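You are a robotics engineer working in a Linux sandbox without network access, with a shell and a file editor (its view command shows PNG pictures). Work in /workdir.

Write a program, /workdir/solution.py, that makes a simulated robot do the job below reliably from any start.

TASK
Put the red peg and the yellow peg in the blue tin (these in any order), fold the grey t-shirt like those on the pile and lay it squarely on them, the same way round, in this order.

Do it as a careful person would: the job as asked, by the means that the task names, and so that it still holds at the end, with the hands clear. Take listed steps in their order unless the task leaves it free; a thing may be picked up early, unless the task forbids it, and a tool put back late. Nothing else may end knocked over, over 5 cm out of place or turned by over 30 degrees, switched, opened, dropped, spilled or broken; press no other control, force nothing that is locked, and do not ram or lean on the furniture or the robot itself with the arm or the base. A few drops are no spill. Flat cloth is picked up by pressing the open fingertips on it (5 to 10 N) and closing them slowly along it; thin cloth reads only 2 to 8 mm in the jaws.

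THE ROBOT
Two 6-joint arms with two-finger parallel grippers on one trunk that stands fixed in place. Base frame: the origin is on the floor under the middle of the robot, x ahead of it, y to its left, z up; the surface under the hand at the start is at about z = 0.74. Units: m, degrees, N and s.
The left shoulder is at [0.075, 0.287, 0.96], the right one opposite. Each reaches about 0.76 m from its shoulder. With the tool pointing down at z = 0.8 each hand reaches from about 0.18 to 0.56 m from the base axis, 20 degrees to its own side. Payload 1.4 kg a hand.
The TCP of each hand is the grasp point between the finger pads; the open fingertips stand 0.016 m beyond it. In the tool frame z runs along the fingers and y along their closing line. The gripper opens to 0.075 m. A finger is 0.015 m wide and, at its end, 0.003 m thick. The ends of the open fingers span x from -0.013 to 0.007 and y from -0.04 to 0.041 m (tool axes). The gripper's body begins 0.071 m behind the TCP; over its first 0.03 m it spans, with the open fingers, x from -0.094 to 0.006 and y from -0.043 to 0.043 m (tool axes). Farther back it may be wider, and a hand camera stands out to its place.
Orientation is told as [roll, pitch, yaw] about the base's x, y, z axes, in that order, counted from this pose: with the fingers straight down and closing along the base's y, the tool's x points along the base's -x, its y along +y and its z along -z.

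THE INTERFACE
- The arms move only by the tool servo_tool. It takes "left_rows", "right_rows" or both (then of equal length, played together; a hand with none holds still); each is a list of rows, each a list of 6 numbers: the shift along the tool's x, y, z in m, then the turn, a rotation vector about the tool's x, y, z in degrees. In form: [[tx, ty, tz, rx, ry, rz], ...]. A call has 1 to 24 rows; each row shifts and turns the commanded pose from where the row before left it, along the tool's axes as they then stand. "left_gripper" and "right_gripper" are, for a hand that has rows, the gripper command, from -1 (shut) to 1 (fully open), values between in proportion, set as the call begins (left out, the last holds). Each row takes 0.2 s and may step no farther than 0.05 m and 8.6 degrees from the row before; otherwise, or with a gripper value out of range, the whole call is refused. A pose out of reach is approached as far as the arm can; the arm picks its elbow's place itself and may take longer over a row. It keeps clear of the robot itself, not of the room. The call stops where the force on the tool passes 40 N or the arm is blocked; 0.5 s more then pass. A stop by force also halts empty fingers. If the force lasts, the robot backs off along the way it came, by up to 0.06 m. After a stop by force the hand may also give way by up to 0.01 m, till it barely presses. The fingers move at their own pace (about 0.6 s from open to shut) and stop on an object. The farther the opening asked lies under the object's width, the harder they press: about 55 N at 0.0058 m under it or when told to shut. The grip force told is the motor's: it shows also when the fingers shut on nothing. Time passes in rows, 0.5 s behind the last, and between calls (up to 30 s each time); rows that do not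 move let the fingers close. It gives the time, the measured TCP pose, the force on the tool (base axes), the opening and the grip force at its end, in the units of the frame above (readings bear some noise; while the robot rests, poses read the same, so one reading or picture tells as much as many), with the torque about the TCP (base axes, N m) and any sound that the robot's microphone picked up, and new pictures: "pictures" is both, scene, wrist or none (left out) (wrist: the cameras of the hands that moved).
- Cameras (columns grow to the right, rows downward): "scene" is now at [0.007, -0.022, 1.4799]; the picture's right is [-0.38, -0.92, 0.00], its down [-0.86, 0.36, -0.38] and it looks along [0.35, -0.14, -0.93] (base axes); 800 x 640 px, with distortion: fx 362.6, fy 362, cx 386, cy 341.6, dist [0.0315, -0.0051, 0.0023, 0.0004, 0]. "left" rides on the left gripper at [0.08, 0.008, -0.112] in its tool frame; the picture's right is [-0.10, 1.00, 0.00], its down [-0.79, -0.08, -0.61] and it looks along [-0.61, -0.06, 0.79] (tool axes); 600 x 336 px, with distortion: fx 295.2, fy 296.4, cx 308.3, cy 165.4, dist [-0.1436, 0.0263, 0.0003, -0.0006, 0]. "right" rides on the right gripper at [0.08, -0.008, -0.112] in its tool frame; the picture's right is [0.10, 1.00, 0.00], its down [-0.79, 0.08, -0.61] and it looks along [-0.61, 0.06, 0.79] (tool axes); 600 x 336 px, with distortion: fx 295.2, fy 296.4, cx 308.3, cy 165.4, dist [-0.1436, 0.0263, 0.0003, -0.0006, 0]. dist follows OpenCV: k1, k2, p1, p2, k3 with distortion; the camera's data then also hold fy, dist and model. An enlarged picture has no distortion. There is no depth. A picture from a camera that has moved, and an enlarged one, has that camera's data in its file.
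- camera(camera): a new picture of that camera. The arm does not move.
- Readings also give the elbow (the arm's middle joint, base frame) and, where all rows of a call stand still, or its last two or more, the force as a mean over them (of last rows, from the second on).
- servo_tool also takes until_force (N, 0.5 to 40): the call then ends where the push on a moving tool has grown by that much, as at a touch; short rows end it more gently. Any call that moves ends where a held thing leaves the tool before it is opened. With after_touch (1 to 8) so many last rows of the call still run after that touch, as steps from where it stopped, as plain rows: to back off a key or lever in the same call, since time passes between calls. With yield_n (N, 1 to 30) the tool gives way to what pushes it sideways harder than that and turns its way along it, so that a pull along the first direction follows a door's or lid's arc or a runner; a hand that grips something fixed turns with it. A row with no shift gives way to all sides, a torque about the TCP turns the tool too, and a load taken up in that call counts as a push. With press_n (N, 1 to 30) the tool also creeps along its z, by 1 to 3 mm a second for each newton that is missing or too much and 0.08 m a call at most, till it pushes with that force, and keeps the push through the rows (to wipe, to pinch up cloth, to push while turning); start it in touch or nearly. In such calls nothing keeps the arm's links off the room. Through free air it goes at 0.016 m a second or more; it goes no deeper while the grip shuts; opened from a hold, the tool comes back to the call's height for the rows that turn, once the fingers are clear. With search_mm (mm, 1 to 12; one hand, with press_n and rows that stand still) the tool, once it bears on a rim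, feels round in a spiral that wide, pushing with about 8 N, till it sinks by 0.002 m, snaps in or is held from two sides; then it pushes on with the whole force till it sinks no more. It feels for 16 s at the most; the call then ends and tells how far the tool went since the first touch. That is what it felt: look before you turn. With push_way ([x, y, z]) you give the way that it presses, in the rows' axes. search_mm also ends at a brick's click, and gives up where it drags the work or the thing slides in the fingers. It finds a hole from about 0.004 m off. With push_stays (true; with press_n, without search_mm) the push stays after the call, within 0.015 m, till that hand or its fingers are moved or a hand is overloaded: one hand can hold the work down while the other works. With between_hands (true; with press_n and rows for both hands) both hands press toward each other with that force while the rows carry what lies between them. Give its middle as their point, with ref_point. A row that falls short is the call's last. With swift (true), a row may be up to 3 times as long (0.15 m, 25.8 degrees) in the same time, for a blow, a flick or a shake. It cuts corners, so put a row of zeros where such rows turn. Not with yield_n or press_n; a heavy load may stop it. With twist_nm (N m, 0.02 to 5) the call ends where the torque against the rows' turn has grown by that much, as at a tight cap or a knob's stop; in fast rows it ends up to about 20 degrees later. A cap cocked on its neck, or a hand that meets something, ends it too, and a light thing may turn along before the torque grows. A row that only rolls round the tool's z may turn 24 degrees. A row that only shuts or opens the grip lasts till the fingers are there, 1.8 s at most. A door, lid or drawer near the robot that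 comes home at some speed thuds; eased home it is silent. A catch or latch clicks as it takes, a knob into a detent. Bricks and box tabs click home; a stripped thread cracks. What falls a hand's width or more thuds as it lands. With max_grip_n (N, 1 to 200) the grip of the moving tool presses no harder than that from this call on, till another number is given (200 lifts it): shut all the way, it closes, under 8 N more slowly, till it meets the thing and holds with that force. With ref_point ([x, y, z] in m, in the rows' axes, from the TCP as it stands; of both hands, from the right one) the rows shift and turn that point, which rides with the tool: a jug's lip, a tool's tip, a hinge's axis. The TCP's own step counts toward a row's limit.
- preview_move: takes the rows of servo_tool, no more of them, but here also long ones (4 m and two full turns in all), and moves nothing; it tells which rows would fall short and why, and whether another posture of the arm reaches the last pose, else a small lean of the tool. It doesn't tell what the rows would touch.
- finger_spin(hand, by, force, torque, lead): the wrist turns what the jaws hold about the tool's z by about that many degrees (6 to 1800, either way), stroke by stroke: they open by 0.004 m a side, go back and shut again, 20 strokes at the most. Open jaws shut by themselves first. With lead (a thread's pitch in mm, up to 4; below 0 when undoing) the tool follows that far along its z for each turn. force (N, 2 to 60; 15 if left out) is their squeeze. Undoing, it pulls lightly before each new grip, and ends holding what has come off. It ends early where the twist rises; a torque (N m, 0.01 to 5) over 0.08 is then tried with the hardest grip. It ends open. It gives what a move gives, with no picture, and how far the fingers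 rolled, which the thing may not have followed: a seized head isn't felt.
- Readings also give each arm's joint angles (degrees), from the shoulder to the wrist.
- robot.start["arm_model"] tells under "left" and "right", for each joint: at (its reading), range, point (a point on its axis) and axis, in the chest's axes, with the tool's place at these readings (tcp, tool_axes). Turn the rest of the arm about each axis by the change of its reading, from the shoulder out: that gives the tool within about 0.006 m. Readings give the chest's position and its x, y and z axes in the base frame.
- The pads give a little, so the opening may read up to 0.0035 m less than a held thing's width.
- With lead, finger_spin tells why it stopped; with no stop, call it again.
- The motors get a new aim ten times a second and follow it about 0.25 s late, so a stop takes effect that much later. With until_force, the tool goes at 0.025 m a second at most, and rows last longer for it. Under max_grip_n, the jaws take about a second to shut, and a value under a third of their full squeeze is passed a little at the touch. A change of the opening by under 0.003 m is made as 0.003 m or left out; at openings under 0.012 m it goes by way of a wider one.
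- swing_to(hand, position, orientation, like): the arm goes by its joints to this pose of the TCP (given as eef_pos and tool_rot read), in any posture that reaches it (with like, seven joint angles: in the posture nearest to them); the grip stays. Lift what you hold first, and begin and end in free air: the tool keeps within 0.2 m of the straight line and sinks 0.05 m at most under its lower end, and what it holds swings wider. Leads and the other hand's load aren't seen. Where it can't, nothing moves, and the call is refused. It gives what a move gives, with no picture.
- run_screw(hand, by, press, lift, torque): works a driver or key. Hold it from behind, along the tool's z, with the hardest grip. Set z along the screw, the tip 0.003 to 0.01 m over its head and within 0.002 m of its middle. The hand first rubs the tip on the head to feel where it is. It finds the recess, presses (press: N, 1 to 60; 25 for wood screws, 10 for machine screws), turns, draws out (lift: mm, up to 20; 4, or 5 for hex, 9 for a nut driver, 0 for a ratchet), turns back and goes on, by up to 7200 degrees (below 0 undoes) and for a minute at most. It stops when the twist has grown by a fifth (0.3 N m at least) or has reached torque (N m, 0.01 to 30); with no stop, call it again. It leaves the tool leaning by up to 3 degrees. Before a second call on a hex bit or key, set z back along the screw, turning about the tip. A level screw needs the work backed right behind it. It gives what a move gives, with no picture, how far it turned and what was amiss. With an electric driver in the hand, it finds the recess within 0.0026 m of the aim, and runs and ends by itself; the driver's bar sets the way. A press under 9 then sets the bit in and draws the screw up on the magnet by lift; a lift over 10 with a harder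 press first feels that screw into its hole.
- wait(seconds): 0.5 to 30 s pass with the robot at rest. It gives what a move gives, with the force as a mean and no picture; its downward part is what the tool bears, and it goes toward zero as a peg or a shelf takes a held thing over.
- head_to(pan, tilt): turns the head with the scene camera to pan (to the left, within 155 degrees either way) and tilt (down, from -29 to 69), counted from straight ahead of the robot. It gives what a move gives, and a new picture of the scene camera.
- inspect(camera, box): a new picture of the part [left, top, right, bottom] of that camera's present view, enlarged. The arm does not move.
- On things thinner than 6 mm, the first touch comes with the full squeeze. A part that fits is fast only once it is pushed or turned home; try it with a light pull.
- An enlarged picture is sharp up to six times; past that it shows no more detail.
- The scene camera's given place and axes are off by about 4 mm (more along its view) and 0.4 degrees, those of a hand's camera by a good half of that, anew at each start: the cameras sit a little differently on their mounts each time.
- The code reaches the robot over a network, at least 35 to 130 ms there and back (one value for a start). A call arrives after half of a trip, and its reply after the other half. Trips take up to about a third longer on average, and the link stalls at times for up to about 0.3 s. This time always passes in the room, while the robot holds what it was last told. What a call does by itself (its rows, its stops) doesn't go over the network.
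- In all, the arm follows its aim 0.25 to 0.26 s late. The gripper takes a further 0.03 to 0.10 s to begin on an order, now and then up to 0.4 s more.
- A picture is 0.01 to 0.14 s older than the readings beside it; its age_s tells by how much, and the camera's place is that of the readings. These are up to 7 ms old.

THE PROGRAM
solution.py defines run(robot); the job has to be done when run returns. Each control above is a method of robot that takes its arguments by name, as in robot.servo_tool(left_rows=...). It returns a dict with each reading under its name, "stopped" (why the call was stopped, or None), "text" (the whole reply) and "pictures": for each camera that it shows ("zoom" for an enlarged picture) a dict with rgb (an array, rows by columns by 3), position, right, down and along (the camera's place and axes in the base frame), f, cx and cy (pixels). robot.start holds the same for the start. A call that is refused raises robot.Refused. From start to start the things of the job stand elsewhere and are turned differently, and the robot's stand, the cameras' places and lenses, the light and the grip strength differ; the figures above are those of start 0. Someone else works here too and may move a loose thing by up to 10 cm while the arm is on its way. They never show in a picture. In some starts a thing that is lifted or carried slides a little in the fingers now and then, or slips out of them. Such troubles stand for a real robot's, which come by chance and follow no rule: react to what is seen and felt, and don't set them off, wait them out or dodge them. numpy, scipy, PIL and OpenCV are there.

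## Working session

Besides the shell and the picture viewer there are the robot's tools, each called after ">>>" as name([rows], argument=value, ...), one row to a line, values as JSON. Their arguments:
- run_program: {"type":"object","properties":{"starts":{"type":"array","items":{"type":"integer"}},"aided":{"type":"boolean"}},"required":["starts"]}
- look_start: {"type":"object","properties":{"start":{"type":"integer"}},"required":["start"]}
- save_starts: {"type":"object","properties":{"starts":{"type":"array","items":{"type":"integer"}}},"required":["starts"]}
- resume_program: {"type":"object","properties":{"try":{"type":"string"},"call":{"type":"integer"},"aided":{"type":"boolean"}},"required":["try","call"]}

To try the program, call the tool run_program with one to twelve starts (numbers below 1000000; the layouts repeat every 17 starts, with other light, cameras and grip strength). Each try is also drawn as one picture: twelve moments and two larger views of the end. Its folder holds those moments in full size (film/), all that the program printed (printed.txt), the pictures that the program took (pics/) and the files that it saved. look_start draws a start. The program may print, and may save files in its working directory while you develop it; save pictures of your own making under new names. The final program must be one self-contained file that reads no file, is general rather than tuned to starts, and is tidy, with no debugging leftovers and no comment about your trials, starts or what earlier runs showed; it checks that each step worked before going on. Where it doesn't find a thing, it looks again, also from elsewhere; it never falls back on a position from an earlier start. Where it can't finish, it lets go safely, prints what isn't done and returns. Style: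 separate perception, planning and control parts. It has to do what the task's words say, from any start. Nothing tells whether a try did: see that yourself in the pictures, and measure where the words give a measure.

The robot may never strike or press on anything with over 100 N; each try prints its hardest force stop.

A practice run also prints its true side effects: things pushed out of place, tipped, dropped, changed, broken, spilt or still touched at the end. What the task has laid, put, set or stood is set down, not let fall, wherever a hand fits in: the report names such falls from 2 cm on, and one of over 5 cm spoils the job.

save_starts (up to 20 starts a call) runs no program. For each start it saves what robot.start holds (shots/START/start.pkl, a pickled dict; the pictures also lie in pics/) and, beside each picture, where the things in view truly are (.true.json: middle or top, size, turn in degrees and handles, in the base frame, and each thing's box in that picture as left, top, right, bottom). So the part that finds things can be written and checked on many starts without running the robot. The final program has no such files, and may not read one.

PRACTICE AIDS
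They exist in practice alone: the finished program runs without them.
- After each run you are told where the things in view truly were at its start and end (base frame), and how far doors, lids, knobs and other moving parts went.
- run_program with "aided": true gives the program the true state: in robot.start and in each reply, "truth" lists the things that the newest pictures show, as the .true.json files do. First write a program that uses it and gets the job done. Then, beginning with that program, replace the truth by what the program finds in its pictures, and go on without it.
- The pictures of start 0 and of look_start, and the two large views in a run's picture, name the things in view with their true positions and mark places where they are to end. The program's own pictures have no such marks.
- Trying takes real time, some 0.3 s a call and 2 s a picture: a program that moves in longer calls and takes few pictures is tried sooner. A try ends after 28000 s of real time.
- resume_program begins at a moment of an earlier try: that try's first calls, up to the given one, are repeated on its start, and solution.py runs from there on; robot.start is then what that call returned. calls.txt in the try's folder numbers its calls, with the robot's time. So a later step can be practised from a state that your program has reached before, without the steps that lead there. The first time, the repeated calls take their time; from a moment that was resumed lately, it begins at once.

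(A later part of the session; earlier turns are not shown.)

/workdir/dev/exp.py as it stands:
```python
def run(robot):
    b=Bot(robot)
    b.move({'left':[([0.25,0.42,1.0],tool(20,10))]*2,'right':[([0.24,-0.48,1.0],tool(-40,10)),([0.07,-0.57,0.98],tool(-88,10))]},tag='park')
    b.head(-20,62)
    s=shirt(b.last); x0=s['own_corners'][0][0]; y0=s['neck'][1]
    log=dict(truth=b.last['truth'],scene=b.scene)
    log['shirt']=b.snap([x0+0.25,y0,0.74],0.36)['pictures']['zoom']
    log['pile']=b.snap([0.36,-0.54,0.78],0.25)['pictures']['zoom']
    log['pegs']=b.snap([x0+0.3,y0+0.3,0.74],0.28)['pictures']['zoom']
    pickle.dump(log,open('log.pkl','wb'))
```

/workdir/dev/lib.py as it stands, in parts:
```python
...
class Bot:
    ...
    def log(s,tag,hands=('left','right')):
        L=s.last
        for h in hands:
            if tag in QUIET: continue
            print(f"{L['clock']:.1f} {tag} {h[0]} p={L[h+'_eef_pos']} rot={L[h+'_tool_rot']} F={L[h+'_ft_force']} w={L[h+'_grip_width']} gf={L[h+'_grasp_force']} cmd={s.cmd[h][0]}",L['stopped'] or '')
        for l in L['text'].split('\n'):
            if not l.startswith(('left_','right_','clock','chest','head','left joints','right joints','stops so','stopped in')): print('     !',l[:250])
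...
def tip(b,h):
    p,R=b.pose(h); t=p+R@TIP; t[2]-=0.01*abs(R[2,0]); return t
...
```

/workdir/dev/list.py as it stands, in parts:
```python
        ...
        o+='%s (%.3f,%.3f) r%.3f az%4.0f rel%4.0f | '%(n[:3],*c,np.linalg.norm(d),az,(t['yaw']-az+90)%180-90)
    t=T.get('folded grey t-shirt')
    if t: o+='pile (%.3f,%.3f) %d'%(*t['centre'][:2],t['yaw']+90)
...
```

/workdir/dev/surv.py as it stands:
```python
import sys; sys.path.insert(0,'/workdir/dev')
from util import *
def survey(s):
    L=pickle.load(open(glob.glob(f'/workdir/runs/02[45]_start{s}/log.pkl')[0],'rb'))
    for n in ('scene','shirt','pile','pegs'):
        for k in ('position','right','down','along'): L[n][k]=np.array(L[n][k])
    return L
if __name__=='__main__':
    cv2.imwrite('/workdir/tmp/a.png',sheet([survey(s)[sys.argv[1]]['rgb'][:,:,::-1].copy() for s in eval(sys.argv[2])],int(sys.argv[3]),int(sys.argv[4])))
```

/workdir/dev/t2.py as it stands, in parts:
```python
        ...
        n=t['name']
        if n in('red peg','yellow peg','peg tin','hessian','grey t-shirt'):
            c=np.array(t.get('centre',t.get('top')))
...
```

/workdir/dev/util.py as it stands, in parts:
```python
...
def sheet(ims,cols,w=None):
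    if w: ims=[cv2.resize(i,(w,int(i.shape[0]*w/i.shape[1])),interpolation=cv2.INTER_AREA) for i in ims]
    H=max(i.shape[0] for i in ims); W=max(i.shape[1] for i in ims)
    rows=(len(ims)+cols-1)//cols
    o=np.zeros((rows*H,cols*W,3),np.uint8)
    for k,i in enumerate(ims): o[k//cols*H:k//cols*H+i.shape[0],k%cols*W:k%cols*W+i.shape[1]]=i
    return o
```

View /workdir/tmp/a.png

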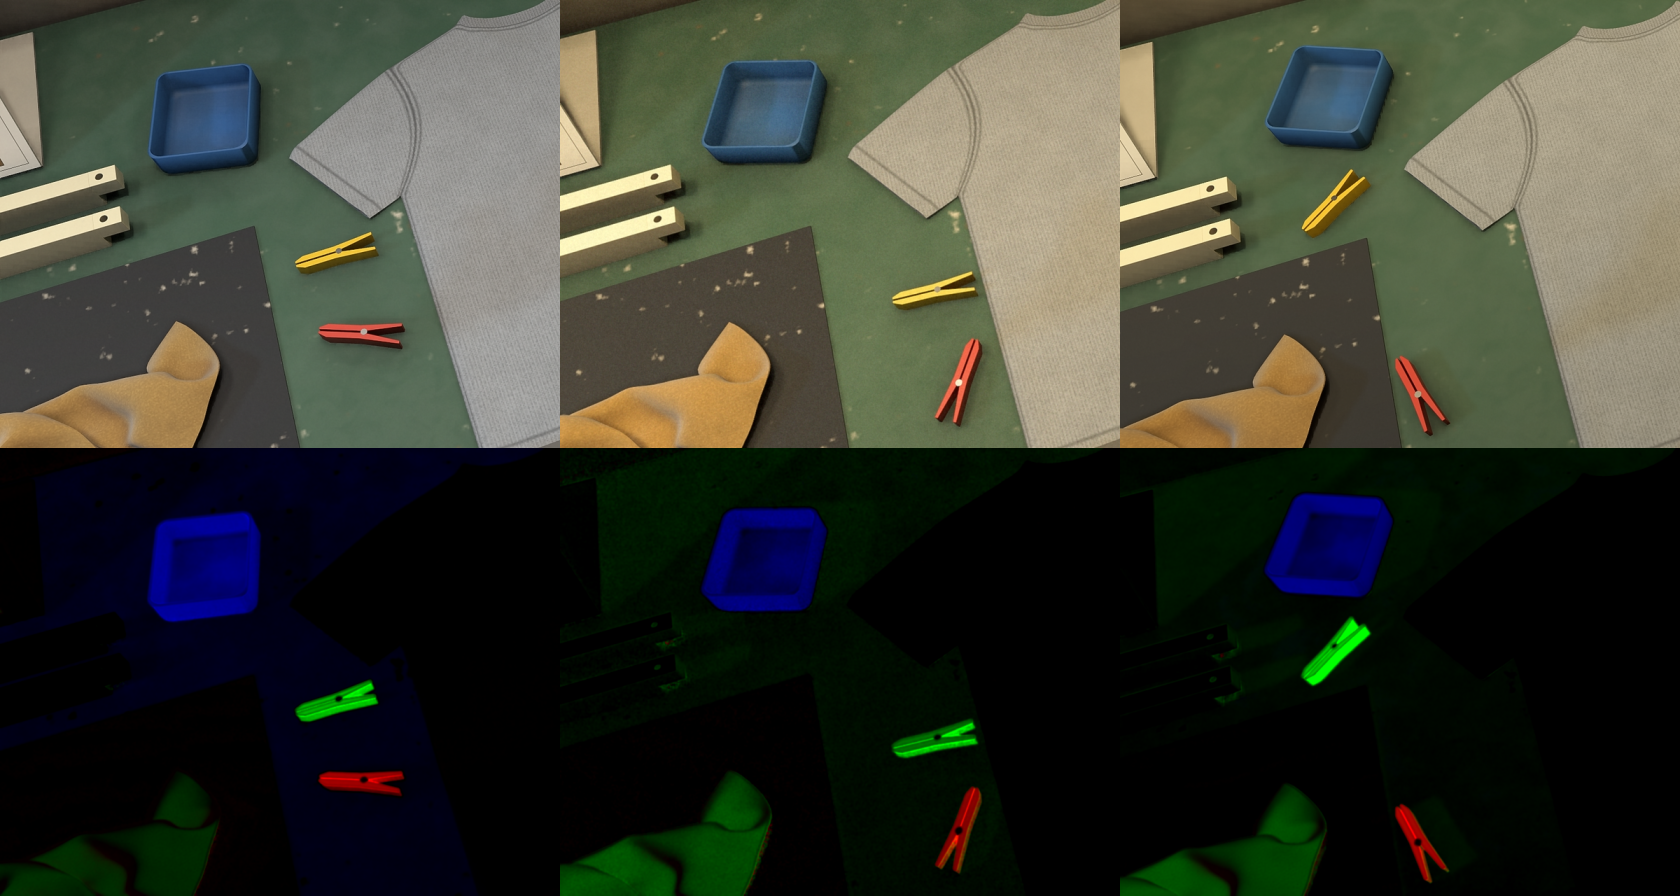

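```bash
mkdir -p /workdir/src && cd /workdir/src && cat > 1_base.py <<'E'
"""Put two pegs in a tin, fold a t-shirt like those on a pile and lay it on the pile.

The shirt lies face down with its collar away from the robot. Its sides are folded in and its
hem is folded up. The bundle is then turned round and turned over, which leaves it face up with
the collar away from the robot, and is drawn onto the pile by one corner.

Lengths are in m, angles in degrees and forces in N. A garment's own frame has u towards the
collar and v to the left of that.
"""
from dataclasses import dataclass

import cv2
import numpy as np
from scipy import ndimage
from scipy.optimize import least_squares
from scipy.spatial.transform import Rotation

# ======================================================================================
# The things and the robot
# ======================================================================================

TABLE = 0.74
LAYER = 0.003                              # one thickness of the shirt
PEG_SIZE = np.array([0.076, 0.02, 0.016])
TIN_INSIDE = np.array([0.104, 0.094])
TIN_WALL, TIN_FLOOR, TIN_RIM = 0.003, 0.744, 0.775
FOLDED_SIZE = np.array([0.244, 0.215])
PILE_TOP = 0.781
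# The left half of the flat shirt, from the hem's corner round the sleeve to the collar.
HALF_SHIRT = np.array([(0, 0.182), (0.288, 0.182), (0.276, 0.216), (0.376, 0.279),
                       (0.386, 0.273), (0.444, 0.169), (0.481, 0.073), (0.495, 0.057),
                       (0.481, 0.03), (0.477, 0)])
SHIRT_LENGTH = HALF_SHIRT[:, 0].max()
NECK = HALF_SHIRT[-1, 0]

SIDE = {"left": 1, "right": -1}
SHOULDER = {hand: np.array([0.06, 0.3 * side, 0.96]) for hand, side in SIDE.items()}
PLATE_FRONT, PLATE_TOP, PLATE_HALF_WIDTH = 0.165, 0.825, 0.49    # what the arms stand on
FULL_OPENING = 0.075
FINGERTIP = np.array([-0.003, 0, 0.016])   # in the tool frame
TOOL_DOWN = np.diag([-1.0, 1.0, -1.0])


class Setback(Exception):
    """A step did not work."""


# ======================================================================================
# Geometry
# ======================================================================================

def wrap(angle, period=360):
    return (angle + period / 2) % period - period / 2


def heading(vector):
    return float(np.degrees(np.arctan2(vector[1], vector[0])))


def direction(angle):
    return np.array([np.cos(np.radians(angle)), np.sin(np.radians(angle))])


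def distance(a, b):
    """Distance between two points, seen from above."""
    return float(np.hypot(a[0] - b[0], a[1] - b[1]))


def at_height(points, z):
    points = np.asarray(points, float)[..., :2]
    return np.concatenate([points, np.full(points.shape[:-1] + (1,), z)], axis=-1)


def signed_distance(polygon, points):
    """Distances of points from a polygon's outline, negative inside it."""
    edges = np.roll(polygon, -1, axis=0) - polygon
    spokes = np.reshape(points, (-1, 1, 2)) - polygon
    along = np.clip((spokes * edges).sum(-1) / ((edges ** 2).sum(-1) + 1e-18), 0, 1)
    gaps = np.linalg.norm(spokes - along[..., None] * edges, axis=-1).min(axis=1)
    straddles = (spokes[..., 1] < 0) != (spokes[..., 1] < edges[:, 1])
    leftward = edges[:, 0] * spokes[..., 1] > edges[:, 1] * spokes[..., 0]
    inside = (straddles & (leftward == (edges[:, 1] > 0))).sum(axis=1) % 2 == 1
    return np.where(inside, -gaps, gaps)


def robust_fit(misfit, guess, spread, scales):
    """Parameters within about spread of guess that make most of misfit's values small."""
    guess, spread = np.asarray(guess, float), np.asarray(spread, float)
    step = np.zeros(len(guess))
    for scale in scales:
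        def residuals(step):
            errors = misfit(guess + step * spread) / scale
            return np.r_[0.6 * np.sign(errors) * np.sqrt(np.log1p(errors ** 2)), step]
        step = least_squares(residuals, step, xtol=1e-4, ftol=1e-4, max_nfev=40).x
    return guess + step * spread


@dataclass(frozen=True)
class Frame:
    """A place and a direction on the table."""
    origin: np.ndarray
    yaw: float

    @property
    def axes(self):
        return np.array([direction(self.yaw), direction(self.yaw + 90)])

    def to_base(self, points):
        return self.origin + np.asarray(points, float) @ self.axes

    def to_own(self, points):
        return (np.asarray(points, float)[..., :2] - self.origin) @ self.axes.T


@dataclass(frozen=True)
class Box(Frame):
    """A rectangle on the table, with its origin in the middle."""
    size: np.ndarray

    def corner(self, signs):
        return self.to_base(np.multiply(signs, self.size) / 2)

    @property
    def polygon(self):
        return self.corner([(1, 1), (-1, 1), (-1, -1), (1, -1)])


def tool_axes(yaw, tilt=0.0, roll=0.0):
    """The tool's axes. Tilt points the fingers along yaw, roll points them to the left of it."""
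    angles = np.stack(np.broadcast_arrays(roll, np.negative(tilt), yaw), axis=-1)
    return Rotation.from_euler("xyz", angles, degrees=True).as_matrix() @ TOOL_DOWN


def tip_offset(axes):
    """From the TCP to the middle of the fingertips, at the height of their lower edge."""
    return axes @ FINGERTIP - 0.01 * np.abs(axes[..., 2, :1]) * [0, 0, 1]


@dataclass(frozen=True)
class Pose:
    """Where a hand's fingertips are and how its tool is turned."""
    tip: np.ndarray
    axes: np.ndarray

    @property
    def tcp(self):
        return self.tip - tip_offset(self.axes)

    @property
    def angles(self):
        """Yaw, tilt and roll."""
        roll, pitch, yaw = Rotation.from_matrix(self.axes @ TOOL_DOWN).as_euler("xyz", degrees=True)
        return np.array([yaw, -pitch, roll])

    def shifted(self, shift):
        return Pose(self.tip + shift, self.axes)

    def raised(self, height):
        return self.shifted([0, 0, height])

    def turn_to(self, other):
        """The rotation vector, about the tool's axes, that gives the other pose's axes."""
        return Rotation.from_matrix(self.axes.T @ other.axes).as_rotvec(degrees=True)

    def towards(self, other, share):
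        turn = Rotation.from_rotvec(self.turn_to(other) * share, degrees=True).as_matrix()
        return Pose(self.tip + (other.tip - self.tip) * share, self.axes @ turn)


def shirt_polygon(left_fold=None):
    """The flat shirt's outline; left_fold is the v of its left fold at hem and shoulder."""
    left = HALF_SHIRT
    if left_fold is not None:
        shoulder = np.interp(left_fold[1], HALF_SHIRT[:3:-1, 1], HALF_SHIRT[:3:-1, 0])
        left = np.vstack([(0, left_fold[0]), (shoulder, left_fold[1]), HALF_SHIRT[6:]])
    return np.vstack([left, HALF_SHIRT[-2::-1] * [1, -1]])


E
cat > 2_see.py <<'E'
# ======================================================================================
# Perception
# ======================================================================================

def disc(radius):
    size = 2 * max(1, int(round(radius))) + 1
    return cv2.getStructuringElement(cv2.MORPH_ELLIPSE, (size, size))


def opened(mask, radius):
    return cv2.morphologyEx(mask.astype(np.uint8), cv2.MORPH_OPEN, disc(radius)) > 0


def closed(mask, radius):
    return cv2.morphologyEx(mask.astype(np.uint8), cv2.MORPH_CLOSE, disc(radius)) > 0


def grown(mask, radius):
    return cv2.dilate(mask.astype(np.uint8), disc(radius)) > 0


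def contours(mask, least=30):
    """The outer contours of a mask's patches of at least so many pixels, largest first."""
    found, _ = cv2.findContours(mask.astype(np.uint8), cv2.RETR_EXTERNAL, cv2.CHAIN_APPROX_NONE)
    found = sorted(found, key=cv2.contourArea, reverse=True)
    return [contour[:, 0] for contour in found if cv2.contourArea(contour) >= least]


def enclosing_box(points):
    """The smallest rectangle round points, with its u along the longer side."""
    centre, size, angle = cv2.minAreaRect(np.float32(points * 1000))
    yaw = angle if size[0] >= size[1] else angle + 90
    return Box(np.array(centre) / 1000, wrap(yaw, 180), np.sort(size)[::-1] / 1000)


class Picture:
    """A camera's picture, with its geometry and with the colours that tell the things apart.

    Colours are ratios between channels and are counted from the green table's, so they hold
    in shadow and under a colour cast.
    """

    def __init__(self, data):
        self.position = np.array(data["position"], float)
        self.axes = np.array([data["right"], data["down"], data["along"]], float)
        self.focal = np.array([data["f"], data.get("fy", data["f"])], float)
        self.centre = np.array([data["cx"], data["cy"]], float)
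        self.lens = np.array(data.get("dist", np.zeros(5)), float)
        smooth = cv2.GaussianBlur(np.float32(data["rgb"]), (0, 0), 1.0)
        red, green, blue = np.moveaxis(np.log(smooth + 6), -1, 0)
        self.shape, self.brightness = red.shape, red
        greenness = green - (red + blue) / 2
        sample = (greenness > 0.15) & (greenness < 0.35) & (red < green)
        if not sample.any():
            sample = np.ones(self.shape, bool)
        greenness, reddish, yellowish = (channel - np.median(channel[sample])
                                         for channel in (greenness, red - green, green - blue))
        self.table = opened((greenness > -0.11) & (reddish < 0.25), 1)
        self.masks = {"red": (reddish > 0.7) & (reddish - 1.3 * yellowish > 0.6),
                      "yellow": (yellowish > 0.6) & (reddish > 0.15) & (greenness > 0.08),
                      "blue": (reddish + yellowish < -0.33) & (reddish < 0.03)}

    def project(self, points):
        local = (np.asarray(points, float) - self.position) @ self.axes.T
        x, y = np.moveaxis(local[..., :2] / np.maximum(local[..., 2:], 1e-3), -1, 0)
        k1, k2, p1, p2, k3 = self.lens
        r2 = np.minimum(x * x + y * y, 3)
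        gain = 1 + r2 * (k1 + r2 * (k2 + r2 * k3))
        bent = [x * gain + 2 * p1 * x * y + p2 * (r2 + 2 * x * x),
                y * gain + 2 * p2 * x * y + p1 * (r2 + 2 * y * y)]
        return np.stack(bent, axis=-1) * self.focal + self.centre

    def rays(self, pixels):
        flat = (np.reshape(pixels, (-1, 1, 2)) - self.centre) / self.focal
        return at_height(cv2.undistortPoints(flat, np.eye(3), self.lens)[:, 0], 1) @ self.axes

    def on_level(self, pixels, z):
        """Where the pixels' rays meet the level z."""
        rays = self.rays(pixels)
        reach = (z - self.position[2]) / np.minimum(rays[:, 2:], -0.02)
        return self.position[:2] + rays[:, :2] * reach

    def pixels_per_metre(self, point):
        return self.focal[0] / max((point - self.position) @ self.axes[2], 0.05)

    def sample(self, image, points):
        """An image's values at the pixels of points; zero outside the picture."""
        rows_columns = self.project(points)[:, ::-1].T
        return ndimage.map_coordinates(np.float32(image), rows_columns, order=1)

    def filled(self, pixels):
        mask = np.zeros(self.shape, np.uint8)
        cv2.fillPoly(mask, [np.int32(pixels)], 1)
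        return mask > 0

    def table_top(self):
        """The part of the picture that the table spans, with what lies on it."""
        patches = contours(opened(self.table, 3), least=0.01 * self.table.size)
        if not patches:
            return np.zeros(self.shape, bool)
        return self.filled(cv2.convexHull(np.vstack(patches)))

    def without_border(self, mask, width=4):
        inner = np.zeros(self.shape, bool)
        inner[width:-width, width:-width] = True
        return mask & inner


# ---------------------------------------------------------------------------- pegs and tin

def peg_patches(picture, colour):
    """Patches of a peg's colour, as boxes on the table."""
    mask = closed(opened(picture.masks[colour], 1), 3)
    return [enclosing_box(picture.on_level(contour, TABLE + PEG_SIZE[2] / 2))
            for contour in contours(mask)]


def find_peg(picture, colour):
    """The peg of that colour, lying free on the table."""
    pegs = [box for box in peg_patches(picture, colour)
            if 0.055 < box.size[0] < 0.125 and 0.008 < box.size[1] < 0.05]
    return min(pegs, key=lambda box: abs(box.size[0] - PEG_SIZE[0]), default=None)


def tin_shell(tin):
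    """Points round the tin's foot and rim."""
    half = TIN_INSIDE / 2 + TIN_WALL
    corner = half - [(0, 0.008), (0.0024, 0.0024), (0.008, 0)]
    ring = tin.to_base(np.vstack([corner * signs for signs in ((1, 1), (1, -1), (-1, 1), (-1, -1))]))
    return np.vstack([at_height(ring, TABLE), at_height(ring, TIN_RIM)])


def silhouette(picture, points):
    pixels = picture.project(points)
    return pixels[cv2.convexHull(np.float32(pixels), returnPoints=False)[:, 0]]


def find_tin(picture):
    """The inside of the blue tin, from a picture of the scene camera."""
    best, best_share = None, 0.55
    for contour in contours(closed(opened(picture.masks["blue"], 1), 2), least=150):
        rough = enclosing_box(picture.on_level(contour, (TABLE + TIN_RIM) / 2))
        if not 0.08 < rough.size[1] <= rough.size[0] < 0.19:
            continue
        edge = contour[::max(1, len(contour) // 100)]
        unit = picture.pixels_per_metre(at_height(rough.origin, TABLE))

        def misfit(place):
            shell = tin_shell(Frame(place[:2], place[2]))
            return signed_distance(silhouette(picture, shell), edge) / unit

        for yaw in (-65, -20, 25, 70):
            place = robust_fit(misfit, [*rough.origin, yaw], [0.02, 0.02, 30], (0.006, 0.002))
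            share = np.mean(np.exp(-(misfit(place) / 0.003) ** 2))
            if share > best_share:
                best, best_share = Box(place[:2], wrap(place[2], 180), TIN_INSIDE), share
    return best


def peg_is_in_tin(picture, colour, tin):
    """Whether the peg shows within the tin's rim, and nowhere across it."""
    rim = picture.project(at_height(tin.polygon, TIN_RIM))
    unit = picture.pixels_per_metre(at_height(tin.origin, TIN_RIM))
    pixels = np.argwhere(opened(picture.masks[colour], 1))[:, ::-1]
    if not len(pixels):
        return False
    gaps = signed_distance(rim, pixels) / unit
    inside, across = np.sum(gaps < 0), np.sum((gaps > 0.004) & (gaps < 0.04))
    return inside / unit ** 2 > 1e-4 and across < 0.03 * inside


# ---------------------------------------------------------------------------- cloth

@dataclass(frozen=True)
class Outline:
    """A patch of cloth: all of its contour, and the points of it that border on bare table."""
    contour: np.ndarray
    edge: np.ndarray
    z: float

    @property
    def area(self):
        return cv2.contourArea(np.float32(self.contour))

    @property
    def middle(self):
        moments = cv2.moments(np.float32(self.contour))
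        return np.array([moments["m10"], moments["m01"]]) / moments["m00"]

    def extreme(self, way):
        """The point that lies farthest that way."""
        reach = self.contour @ way
        return self.contour[reach > reach.max() - 0.002].mean(axis=0)


def cloth_outlines(picture, z):
    """The light patches on the table that are large enough for a garment."""
    unit = picture.pixels_per_metre(np.array([0.45, -0.2, TABLE]))
    top = picture.table_top()
    weight = np.float32(picture.table)
    blur = (int(0.3 * unit) | 1,) * 2
    table_brightness = cv2.blur(picture.brightness * weight, blur) / (cv2.blur(weight, blur) + 1e-6)
    dark = opened(~picture.table & (picture.brightness < table_brightness), 0.012 * unit)
    coloured = grown(opened(np.any(list(picture.masks.values()), axis=0), 0.002 * unit), 2)
    cloth = opened(top & ~picture.table & ~grown(dark, 2) & ~coloured, 0.004 * unit)
    bordering = picture.without_border(grown(picture.table, 2) & ~grown(~top, 0.004 * unit))
    outlines = []
    for contour in contours(cloth, least=0.012 * unit ** 2):
        contour = contour[::max(1, int(0.003 * unit))]
        points = picture.on_level(contour, z)
        on_table = bordering[contour[:, 1], contour[:, 0]]
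        if on_table.mean() > 0.4:
            outlines.append(Outline(points, points[on_table], z))
    return outlines


def outline_near(picture, place, z):
    outlines = [outline for outline in cloth_outlines(picture, z)
                if signed_distance(outline.contour, place)[0] < 0.05]
    return min(outlines, key=lambda outline: distance(outline.middle, place), default=None)


def share_on(polygon, points):
    """The share of points that lie on the polygon's outline."""
    return np.mean(np.abs(signed_distance(polygon, points)) < 0.007)


EDGE_SCALES = (0.03, 0.01, 0.003)


def find_flat_shirt(picture):
    """The frame at the middle of the flat shirt's hem, and the shirt's outline."""
    polygon = shirt_polygon()
    for outline in cloth_outlines(picture, TABLE + LAYER):
        if outline.area < 0.12:
            continue
        place = robust_fit(
            lambda p: signed_distance(polygon, Frame(p[:2], p[2]).to_own(outline.edge)),
            [*(outline.middle - [SHIRT_LENGTH / 2, 0]), 0], [0.1, 0.1, 30], EDGE_SCALES)
        shirt = Frame(place[:2], place[2])
        if share_on(polygon, shirt.to_own(outline.edge)) > 0.5:
            return shirt, outline
    return None


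def find_half_folded_shirt(picture, expected):
    """The shirt's frame, its outline, and the v of its left fold at hem and shoulder."""
    outline = outline_near(picture, expected.to_base([SHIRT_LENGTH / 2, 0]), TABLE + LAYER)
    if outline is None:
        return None
    fold = FOLDED_SIZE[1] / 2
    place = robust_fit(
        lambda p: signed_distance(shirt_polygon(p[3:]), Frame(p[:2], p[2]).to_own(outline.edge)),
        [*expected.origin, expected.yaw, fold, fold], [0.05, 0.05, 15, 0.02, 0.02], EDGE_SCALES)
    shirt, left_fold = Frame(place[:2], place[2]), place[3:]
    if share_on(shirt_polygon(left_fold), shirt.to_own(outline.edge)) < 0.4:
        return None
    return shirt, outline, left_fold


def fit_box(outline, expected):
    """The rectangle along an outline; of its four ways round, the one nearest the expected."""
    rough = enclosing_box(outline.contour)
    yaw = expected.yaw + wrap(rough.yaw - expected.yaw, 90)
    place = robust_fit(
        lambda p: signed_distance(Box(p[:2], p[2], p[3:]).polygon, outline.edge),
        [*outline.middle, yaw, *expected.size], [0.05, 0.05, 20, 0.03, 0.03], (0.03, 0.012, 0.005))
    return Box(place[:2], place[2], place[3:])


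def find_bundle(picture, expected, z):
    """The rectangle and the outline of the folded shirt."""
    outline = outline_near(picture, expected.origin, z)
    return None if outline is None else (fit_box(outline, expected), outline)


def find_pile(picture, shirt_at):
    """The rectangle and the outline of the pile, which is apart from the shirt being folded."""
    piles = []
    for outline in cloth_outlines(picture, PILE_TOP - 0.012):
        if signed_distance(outline.contour, shirt_at)[0] < 0:
            continue
        box = fit_box(outline, Box(outline.middle, 0, FOLDED_SIZE))
        if np.abs(box.size - FOLDED_SIZE).max() < 0.035 and share_on(box.polygon, outline.edge) > 0.5:
            piles.append((Box(box.origin, box.yaw, FOLDED_SIZE), outline))
    return min(piles, key=lambda pile: distance(pile[0].origin, shirt_at), default=None)


def find_neck(picture, strip):
    """The u of the neckline in the strip's frame: where its middle line leaves the cloth."""
    us = np.arange(strip.size[0] / 2 + 0.05, -strip.size[0] / 2, -0.001)
    found = []
    for v in (-0.012, 0, 0.012):
        line = at_height(strip.to_base(np.c_[us, np.full(len(us), v)]), TABLE + LAYER)
        bare = ndimage.median_filter(picture.sample(picture.table, line), 15) > 0.5
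        ends = np.flatnonzero(bare[:-1] & ~bare[1:])
        found += [us[ends[-1]]] if len(ends) else []
    return float(np.median(found)) if found else None


def find_table_edge(picture, y):
    """The x from which on the table shows, at that y."""
    xs = np.arange(PLATE_FRONT, 0.5, 0.002)
    shows = picture.sample(picture.table_top(), at_height(np.c_[xs, np.full(len(xs), y)], TABLE))
    return float(xs[np.argmax(shows > 0.5)])


# ---------------------------------------------------------------------------- from a hand

# Where a hand's own fingers show in its camera, as shares of the picture's width and height.
FINGERS_IN_VIEW = np.array([(0.41, 0.33), (0.625, 0.33), (0.83, 0.74), (0.83, 1), (0.2, 1), (0.2, 0.74)])


def seen_from(error, tip, points):
    """Points as the readings place them for a hand that is off by error (shift, then turn)."""
    turn = Rotation.from_rotvec(error[3:], degrees=True).as_matrix()
    return (points - tip - error[:3]) @ turn + tip


def hand_error(picture, tip, outline, radius):
    """How far a hand's fingertips truly lie from tip, by where its camera shows an outline."""
    near = np.linalg.norm(outline.edge - tip[:2], axis=1) < radius
    points = at_height(outline.edge[near], outline.z)
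    table = np.uint8(closed(picture.table, 2))
    gaps = cv2.distanceTransform(table, cv2.DIST_L2, 5) - cv2.distanceTransform(1 - table, cv2.DIST_L2, 5)
    gaps = cv2.GaussianBlur(gaps, (0, 0), 1.5)
    in_view = picture.without_border(~picture.filled(FINGERS_IN_VIEW * picture.shape[::-1]), 12)
    points = points[picture.sample(in_view, points) > 0.5]
    if len(points) < 12:
        return None

    def misfit(error):
        pixels = picture.project(seen_from(error, tip, points))
        return ndimage.map_coordinates(gaps, pixels[:, ::-1].T, order=1, mode="nearest")

    error = robust_fit(misfit, np.zeros(6), [0.008] * 3 + [3.5] * 3, (20, 10, 5, 2.5))
    trusted = np.mean(np.abs(misfit(error)) < 4) > 0.4 and np.abs(error[:3]).max() < 0.03
    return error[:3] if trusted else None


def tin_from_hand(picture, tip, expected):
    """The tin, placed as the readings of the hand whose camera shows it would place it."""
    blue = closed(opened(picture.masks["blue"], 1), 2)
    hidden = grown(picture.masks["red"] | picture.masks["yellow"], 3)
    parts = contours(blue & picture.table_top(), least=150)
    if not parts:
        return None
    pixels = np.vstack(parts)
    hull = cv2.convexHull(pixels)[:, 0]
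    edge = pixels[signed_distance(np.float64(hull), pixels) > -2]
    edge = edge[picture.without_border(~hidden)[edge[:, 1], edge[:, 0]]]
    if len(edge) < 40:
        return None
    edge = edge[::max(1, len(edge) // 150)]
    rough = picture.on_level(hull.mean(axis=0), (TABLE + TIN_RIM) / 2)[0]

    def misfit(place):
        shell = seen_from(np.r_[0, 0, place[3:], 0], tip, tin_shell(Frame(place[:2], place[2])))
        return signed_distance(silhouette(picture, shell), edge)

    best, best_share = None, 0.5
    for guess in (expected.origin, rough):
        place = robust_fit(misfit, [*guess, expected.yaw, 0, 0, 0],
                           [0.03, 0.03, 10, 0.006, 3, 3], (20, 6, 2))
        share = np.mean(np.abs(misfit(place)) < 2.5)
        if share > best_share:
            best, best_share = Box(place[:2], place[2], TIN_INSIDE), share + 0.1
    return best


def peg_in_hand(picture, colour, middle, along):
    """How far the held peg's middle lies from that point, along the peg; None if not seen."""
    parts = contours(closed(opened(picture.masks[colour], 1), 3), least=100)
    if not parts:
        return None
    across = np.cross(along, picture.position - middle)
    normal = np.cross(across, along)
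    rays = picture.rays(np.vstack(parts))
    points = picture.position + rays * ((middle - picture.position) @ normal / (rays @ normal))[:, None]
    points = points[np.abs((points - middle) @ across) < 0.02 * np.linalg.norm(across)]
    if not len(points):
        return None
    ends = np.percentile((points - middle) @ along, [1, 99])
    return float(ends.mean()) if abs(ends[1] - ends[0] - PEG_SIZE[0]) < 0.035 else None


class Eyes:
    """Takes the scene camera's pictures, and looks again when a thing is not found."""

    HEAD_POSES = ((-20, 62), (0, 55), (-40, 55))

    def __init__(self, robot):
        self.robot = robot
        self.head = None
        self.overview = None

    def whole(self, head=HEAD_POSES[0]):
        if head == self.head:
            reply = self.robot.camera(camera="scene")
        else:
            reply = self.robot.head_to(pan=head[0], tilt=head[1])
        self.head, self.overview = head, Picture(reply["pictures"]["scene"])
        return self.overview

    def close_up(self, place, radius):
        if self.head != self.HEAD_POSES[0]:
            self.whole()
        ring = at_height([place[:2] + radius * direction(a) for a in range(0, 360, 30)], TABLE)
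        pixels = self.overview.project(ring)
        limit = np.array(self.overview.shape[::-1])
        low = np.clip(pixels.min(axis=0), 0, limit - 60)
        high = np.clip(pixels.max(axis=0), low + 60, limit)
        reply = self.robot.inspect(camera="scene", box=[int(x) for x in (*low, *high)])
        return Picture(reply["pictures"]["zoom"])

    def pictures(self, place, radius):
        if place is not None:
            yield self.close_up(place, radius)
        for head in self.HEAD_POSES:
            yield self.whole(head)

    def find(self, name, finder, place=None, radius=0.35):
        """What finder makes of the first picture that shows the thing."""
        for picture in self.pictures(place, radius):
            found = finder(picture)
            if found is not None:
                return found
        raise Setback(f"the {name} was not found")


E
cd ../dev && cat > t3.py <<'E'
from surv import *
import time
exec(open('/workdir/src/1_base.py').read()+open('/workdir/src/2_see.py').read())
np.set_printoptions(precision=1,suppress=True,linewidth=200)
for s in range(17):
    L=survey(s); T={t['name']:t for t in L['truth'] if not(t['name'].startswith('folded') and t['centre'][2]<0.76)}
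    for kind in ('scene','zoom'):
        t0=time.time()
        P={n:Picture(L[n if kind=='zoom' else 'scene']) for n in ('shirt','pile','pegs')}
        o=f'{s:2d} {kind[0]}'
        def rep(n,b,c,yaw,per=180):
            return f' {n} NONE' if b is None else ' %s %3.0f %3.0f %3.0f|'%(n,*((b.origin-np.array(c)[:2])*1000),wrap(b.yaw-yaw,per))
        for c in ('red','yellow'): t=T[c+' peg']; o+=rep(c[0],find_peg(P['pegs'],c),t['centre'],t['yaw'])
        t=T['peg tin']; o+=rep('tin',find_tin(P['pegs']),t['top'],t['yaw']+90)
        t=T['grey t-shirt']; f=find_flat_shirt(P['shirt']); o+=rep('sh',f and f[0],[t['own_corners'][0][0],t['neck'][1]],0)
        f=find_pile(P['pile'],np.array(t['centre'][:2])); t=T['folded grey t-shirt']; o+=rep('pile',f and f[0],t['centre'],t['yaw']+90)
        if f: o+=str(fit_box(f[1],f[0]).size*1000)
        print(o,'edge %.3f'%find_table_edge(P['shirt'],-0.1),'%.1fs'%(time.time()-t0))
E
python t3.py
```

```text
 0 s r  -4  -4   2| y  -5  -6   1| tin   1  -7   2| sh   1  -6  -0| pile  -7 -13  -1|[229.6 210.6] edge 0.167 0.3s
 0 z r  -2  -6  -2| y  -3  -7  -1| tin  -2  -8   1| sh   0  -7  -0| pile  -8 -13  -1|[228.5 210.4] edge 0.195 0.2s
 1 s r -307 -748 -38| y  -7   6   2| tin  -5   3 -89| sh  -3   8   0| pile  -5   8  -1|[224.6 204.7] edge 0.181 0.3s
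 1 z r  -4   7   1| y  -5   6   1| tin  -4   8   1| sh  -3   7   0| pile  -6   8  -1|[225.6 205.6] edge 0.191 0.2s
 2 s r   9  -1   2| y   8  -3  -1| tin  15  -3   1| sh  10  -1  -0| pile   5  -9  -2|[224.6 207.1] edge 0.187 0.3s
 2 z r  10  -3  -4| y   8  -3   0| tin  14  -3   0| sh  12  -2  -0| pile   3  -9  -2|[227.1 207.2] edge 0.197 0.3s
 3 s r   3   3  -2| y   2  -0  10| tin  10   6   2| sh  14  -3   0| pile   5 -13  -1|[229.8 212.4] edge 0.169 0.2s
 3 z r   4   1  -3| y   3   1   0| tin   7   5   1| sh  13  -4   0| pile   4 -13  -2|[228.1 211.1] edge 0.199 0.2s
 4 s r  -7  -4  -2| y  -8  -7   0| tin  -8 -12 -89| sh  -3  -6   0| pile  -3 -12  -1|[223.  214.5] edge 0.169 0.3s
 4 z r  -7  -7   3| y  -7  -6  -0| tin  -7  -6   1| sh  -3  -7   0| pile  -5 -11  -1|[222.7 212.9] edge 0.197 0.2s
 5 s r NONE y NONE tin   5   5   0| sh   6   3   0| pile  -2  -2  -2|[230.3 210.7] edge 0.171 0.3s
 5 z r   9  -3   4| y NONE tin   3   4   0| sh   6   2   0| pile  -1  -3  -2|[226.3 210.9] edge 0.199 0.2s
 6 s r   8  11  -0| y   6   8   2| tin  13   6 -90| sh  12  10  -0| pile   2   7  -2|[231.2 203.4] edge 0.179 0.2s
 6 z r   7   8   1| y   6   7   3| tin  10   9   0| sh  11   9  -0| pile   2   7  -2|[227.5 203.9] edge 0.205 0.2s
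 7 s r   2   3  -0| y   0   1  -3| tin  -3  -6  90| sh   1   3  -0| pile  -6   3  -2|[226.8 205.6] edge 0.175 0.3s
 7 z r   0   2   1| y  -1  -1  -2| tin  -0  -1   2| sh   1   3  -0| pile  -6   3  -2|[225.2 206.2] edge 0.199 0.2s
 8 s r   1   5  -3| y  -0   4  -3| tin   3   0 -90| sh  -1   8  -0| pile  -5   7  -1|[223.4 202.5] edge 0.229 0.3s
 8 z r  -1   4  -1| y  -1   4  -0| tin  -0   5  -1| sh  -1   7  -0| pile  -6   7  -1|[223.8 202.1] edge 0.233 0.3s
 9 s r   2   2  -1| y   1   2  -2| tin   7   5   1| sh   8   0   0| pile NONE edge 0.173 0.3s
 9 z r  -1  -0   4| y   0   2  -0| tin   3   4   1| sh   7  -1   0| pile   1  -4  -2|[228.8 208.1] edge 0.199 0.2s
10 s r  -1  -6  -2| y NONE tin   1  -6   4| sh   1  -4  -0| pile  -6 -10  -2|[229.7 211.4] edge 0.165 0.3s
10 z r  -1  -4   2| y NONE tin  -1  -7   2| sh   1  -5  -0| pile  -6 -11  -3|[229.5 209.6] edge 0.197 0.3s
11 s r   3   8  -2| y NONE tin  10   6  -1| sh   8   2  -0| pile  -4  -6  -2|[232.5 207.2] edge 0.179 0.3s
11 z r   2   2  -4| y NONE tin   7   5  -1| sh   8   2  -0| pile   0  -7  -2|[223.1 208.1] edge 0.191 0.2s
12 s r  -6   3  -2| y -15  -1  -1| tin -11   9 -90| sh -14   4  -0| pile -13   2  -2|[217.2 209.6] edge 0.165 0.6s
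12 z r -13   4   2| y -14   0  -2| tin -15   1   3| sh -14   3  -0| pile -15   2  -2|[221.7 208.7] edge 0.193 0.2s
13 s r  -3   8   2| y  -4   8   2| tin   5  11   0| sh   0   8  -0| pile  -3   2  -2|[225.5 206.7] edge 0.179 0.3s
13 z r   1   5   3| y  -2   8  -3| tin   2  10   0| sh   2   8  -0| pile  -4   2  -2|[227.  207.7] edge 0.191 0.2s
14 s r   5   3  -2| y   2   0   1| tin   9   4  -0| sh   9   1   0| pile   2  -4  -1|[230.  213.8] edge 0.175 0.4s
14 z r   2   1   1| y  -4  -2  -4| tin   6   2  -0| sh   8   0   0| pile   0  -4  -2|[231.2 214.5] edge 0.199 0.3s
15 s r   9  -2  -5| y   8  -2  -2| tin  16  -1   1| sh  15  -4  -0| pile   8 -13  -2|[226.9 214.1] edge 0.185 0.3s
15 z r   5  -3   3| y   8  -3  -2| tin  13  -2   0| sh  15  -5  -0| pile   6 -13  -2|[227.9 212.6] edge 0.207 0.2s
16 s r  -7  -1   2| y NONE tin  -5  -9 -90| sh  -5  -3   0| pile  -8  -8  -2|[225.9 212.8] edge 0.165 0.3s
16 z r  -8  -3   3| y -14  -6   9| tin  -6  -5   0| sh  -4  -4   0| pile  -8  -8  -1|[225.7 212.9] edge 0.195 0.2s
```

```bash
cd /workdir/dev && cat > t4.py <<'E'
from surv import *
exec(open('/workdir/src/1_base.py').read()+open('/workdir/src/2_see.py').read())
ims=[]
for s in (5,10,11,16,4,12):
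    L=survey(s); T={t['name']:t for t in L['truth']}
    for n in ('red','yellow'):
      for k,h in (('pegs',60),('scene',24)):
        P=Picture(L[k]); u,v=P.project(T[n+' peg']['centre']).astype(int)
        im=L[k]['rgb'][v-h:v+h,u-h:u+h,::-1]; m=np.dstack([P.masks['blue'],P.masks['yellow'],P.masks['red']])[v-h:v+h,u-h:u+h].astype(np.uint8)*255
        ims+=[cv2.resize(i,(150,150),interpolation=0) for i in (im,m)]
        if k=='pegs':
            l=np.log(im.reshape(-1,3)+6.); i=np.argsort(-(l[:,2]-0.5*l[:,0]))[:300]; print(s,n,np.median(im.reshape(-1,3)[i],0)[::-1], np.median(L[k]['rgb'][P.table],0))
cv2.imwrite('/workdir/tmp/a.png',sheet(ims,8))
E
python t4.py
```

```text
5 red [245. 125. 105.] [ 96. 114.  87.]
5 yellow [79. 61.  0.] [ 96. 114.  87.]
10 red [94. 18.  1.] [ 89. 103.  70.]
10 yellow [84. 62.  0.] [ 89. 103.  70.]
11 red [253. 113.  92.] [ 93. 111.  84.]
11 yellow [93.  67.5  3.5] [ 93. 111.  84.]
16 red [228.  86.  59.] [83. 92. 63.]
16 yellow [86. 57.  0.] [83. 92. 63.]
4 red [92.5 12.   0. ] [87. 97. 68.]
4 yellow [108.  70.   0.] [87. 97. 68.]
12 red [217.  76.  52.] [83. 99. 68.]
12 yellow [111.  76.   0.] [83. 99. 68.]
```

View /workdir/tmp/a.png

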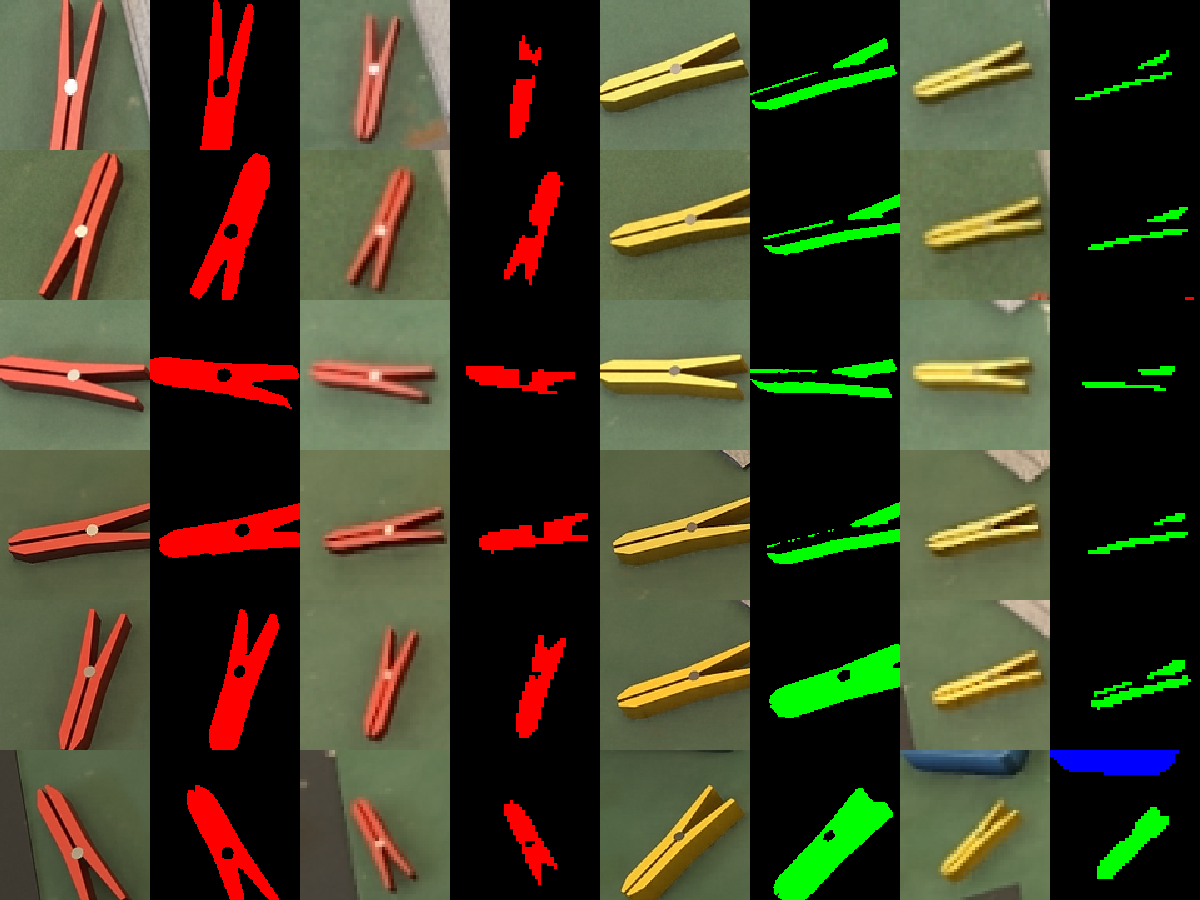

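```bash
cd /workdir/src && python - <<'E'
s=open('2_see.py').read()
s=s.replace('''"red": (reddish > 0.7) & (reddish - 1.3 * yellowish > 0.6),
                      "yellow": (yellowish > 0.6) & (reddish > 0.15) & (greenness > 0.08),''','''"red": (reddish > 0.55) & (reddish - 1.3 * yellowish > 0.55),
                      "yellow": (yellowish > 0.3) & (reddish > 0.12) & (greenness > 0.02),''')
s=s.replace('''    mask = closed(opened(picture.masks[colour], 1), 3)
    return [enclosing''','''    mask = opened(closed(picture.masks[colour] & picture.table_top(), 2), 1)
    return [enclosing''')
s=s.replace("PILE_TOP - 0.012):","PILE_TOP - 0.016):")
open('2_see.py','w').write(s)
E
cd ../dev; python t3.py | cut -c1-130
```

```text
 0 s r  -2  -4   2| y  -0  -6  -3| tin   1  -7   2| sh   1  -6  -0| pile  -5 -16  -1|[230.9 211.8] edge 0.167 0.3s
 0 z r  -2  -6  -2| y  -4  -7   1| tin  -2  -8   1| sh   0  -7  -0| pile  -6 -16  -1|[229.7 211.5] edge 0.195 0.2s
 1 s r  -4   5  -2| y  -4   8   0| tin  -5   3 -89| sh  -3   8   0| pile  -2   6  -1|[225.8 205.9] edge 0.181 0.3s
 1 z r  -3   8   3| y  -4   6   1| tin  -4   8   1| sh  -3   7   0| pile  -4   6  -1|[226.9 206.7] edge 0.191 0.2s
 2 s r   9  -1   4| y   9  -2   2| tin  15  -3   1| sh  10  -1  -0| pile   7 -11  -2|[225.8 208.2] edge 0.187 0.2s
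 2 z r   7  -1   3| y   8  -3   1| tin  14  -3   0| sh  12  -2  -0| pile   5 -12  -2|[228.3 208.3] edge 0.197 0.2s
 3 s r   5   3  -3| y   4   2   0| tin  10   6   2| sh  14  -3   0| pile   7 -15  -1|[231.  213.5] edge 0.169 0.2s
 3 z r   3   2  -1| y   2   1   3| tin   7   5   1| sh  13  -4   0| pile   6 -15  -2|[229.4 212.3] edge 0.199 0.2s
 4 s r  -6  -6   2| y  -7  -5   0| tin  -8 -12 -89| sh  -3  -6   0| pile  -1 -15  -1|[224.2 215.7] edge 0.169 0.3s
 4 z r  -7  -7   3| y  -7  -5   1| tin  -7  -6   1| sh  -3  -7   0| pile  -3 -14  -1|[223.9 214. ] edge 0.197 0.2s
 5 s r  -1   2   3| y   2   3  -2| tin   5   5   0| sh   6   3   0| pile   0  -6  -2|[231.5 211.8] edge 0.171 0.3s
 5 z r   9  -3   4| y  -0   3   1| tin   3   4   0| sh   6   2   0| pile   1  -6  -2|[227.6 212. ] edge 0.199 0.2s
 6 s r   8  10   2| y   8  10   1| tin  13   6 -90| sh  12  10  -0| pile   3   4  -2|[232.5 204.6] edge 0.179 0.2s
 6 z r   7   9   1| y   7   8  -0| tin  10   9   0| sh  11   9  -0| pile   4   4  -2|[228.7 205.1] edge 0.205 0.2s
 7 s r   4   1  -3| y   2   0  -3| tin  -3  -6  90| sh   1   3  -0| pile  -4  -1  -2|[228.1 206.7] edge 0.175 0.3s
 7 z r   0   1   1| y  -1  -0   1| tin  -0  -1   2| sh   1   3  -0| pile  -4  -1  -2|[226.4 207.3] edge 0.199 0.2s
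 8 s r   2   5  -2| y   2   5  -4| tin   3   0 -90| sh  -1   8  -0| pile  -3   4  -1|[224.7 203.6] edge 0.229 0.3s
 8 z r  -2   5   1| y  -1   4  -0| tin  -0   5  -1| sh  -1   7  -0| pile  -4   4  -1|[225.1 203.2] edge 0.233 0.2s
 9 s r   1   2   2| y   3   3  -2| tin   7   5   1| sh   8   0   0| pile NONE edge 0.173 0.3s
 9 z r   0   0   2| y   0   2   1| tin   3   4   1| sh   7  -1   0| pile   3  -7  -2|[230.1 209.2] edge 0.199 0.2s
10 s r   0  -4   1| y  -1  -4  -2| tin   1  -6   4| sh   1  -4  -0| pile  -4 -13  -2|[231.  212.6] edge 0.165 0.3s
10 z r  -1  -4   1| y  -2  -5   0| tin  -1  -7   2| sh   1  -5  -0| pile  -5 -14  -3|[230.8 210.8] edge 0.197 0.3s
11 s r   2   6  -0| y   1   4  -0| tin  10   6  -1| sh   8   2  -0| pile  -2  -9  -2|[233.8 208.3] edge 0.179 0.3s
11 z r   2   3  -3| y   3   2  -3| tin   7   5  -1| sh   8   2  -0| pile   2 -10  -2|[224.3 209.2] edge 0.191 0.2s
12 s r  -9   3   1| y -13   2  -2| tin -11   9 -90| sh -14   4  -0| pile -11  -1  -2|[218.4 210.8] edge 0.165 0.5s
12 z r -12   4   2| y -14   0  -2| tin -15   1   3| sh -14   3  -0| pile -14  -1  -2|[222.9 209.8] edge 0.193 0.2s
13 s r  -2   8   3| y  -0   9  -1| tin   5  11   0| sh   0   8  -0| pile  -1  -1  -2|[226.8 207.9] edge 0.179 0.3s
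13 z r   2   5   3| y  -2   8   0| tin   2  10   0| sh   2   8  -0| pile  -2  -1  -2|[228.2 208.9] edge 0.191 0.2s
14 s r   3   3   1| y   3   2  -1| tin   9   4  -0| sh   9   1   0| pile   4  -7  -1|[231.3 215. ] edge 0.175 0.4s
14 z r   3   1  -0| y   3   1   1| tin   6   2  -0| sh   8   0   0| pile   2  -7  -2|[232.5 215.7] edge 0.199 0.2s
15 s r   9  -2  -3| y   9  -2  -2| tin  16  -1   1| sh  15  -4  -0| pile  10 -16  -2|[228.1 215.2] edge 0.185 0.3s
15 z r   8  -3  -3| y   9  -3  -2| tin  13  -2   0| sh  15  -5  -0| pile   8 -16  -2|[229.1 213.8] edge 0.207 0.2s
16 s r  -7  -3   2| y  -9  -5   3| tin  -5  -9 -90| sh  -5  -3   0| pile  -6 -11  -2|[227.2 213.9] edge 0.165 0.3s
16 z r  -6  -3  -1| y  -7  -5  -0| tin  -6  -5   0| sh  -4  -4   0| pile  -6 -11  -1|[226.9 214.1] edge 0.195 0.2s
```

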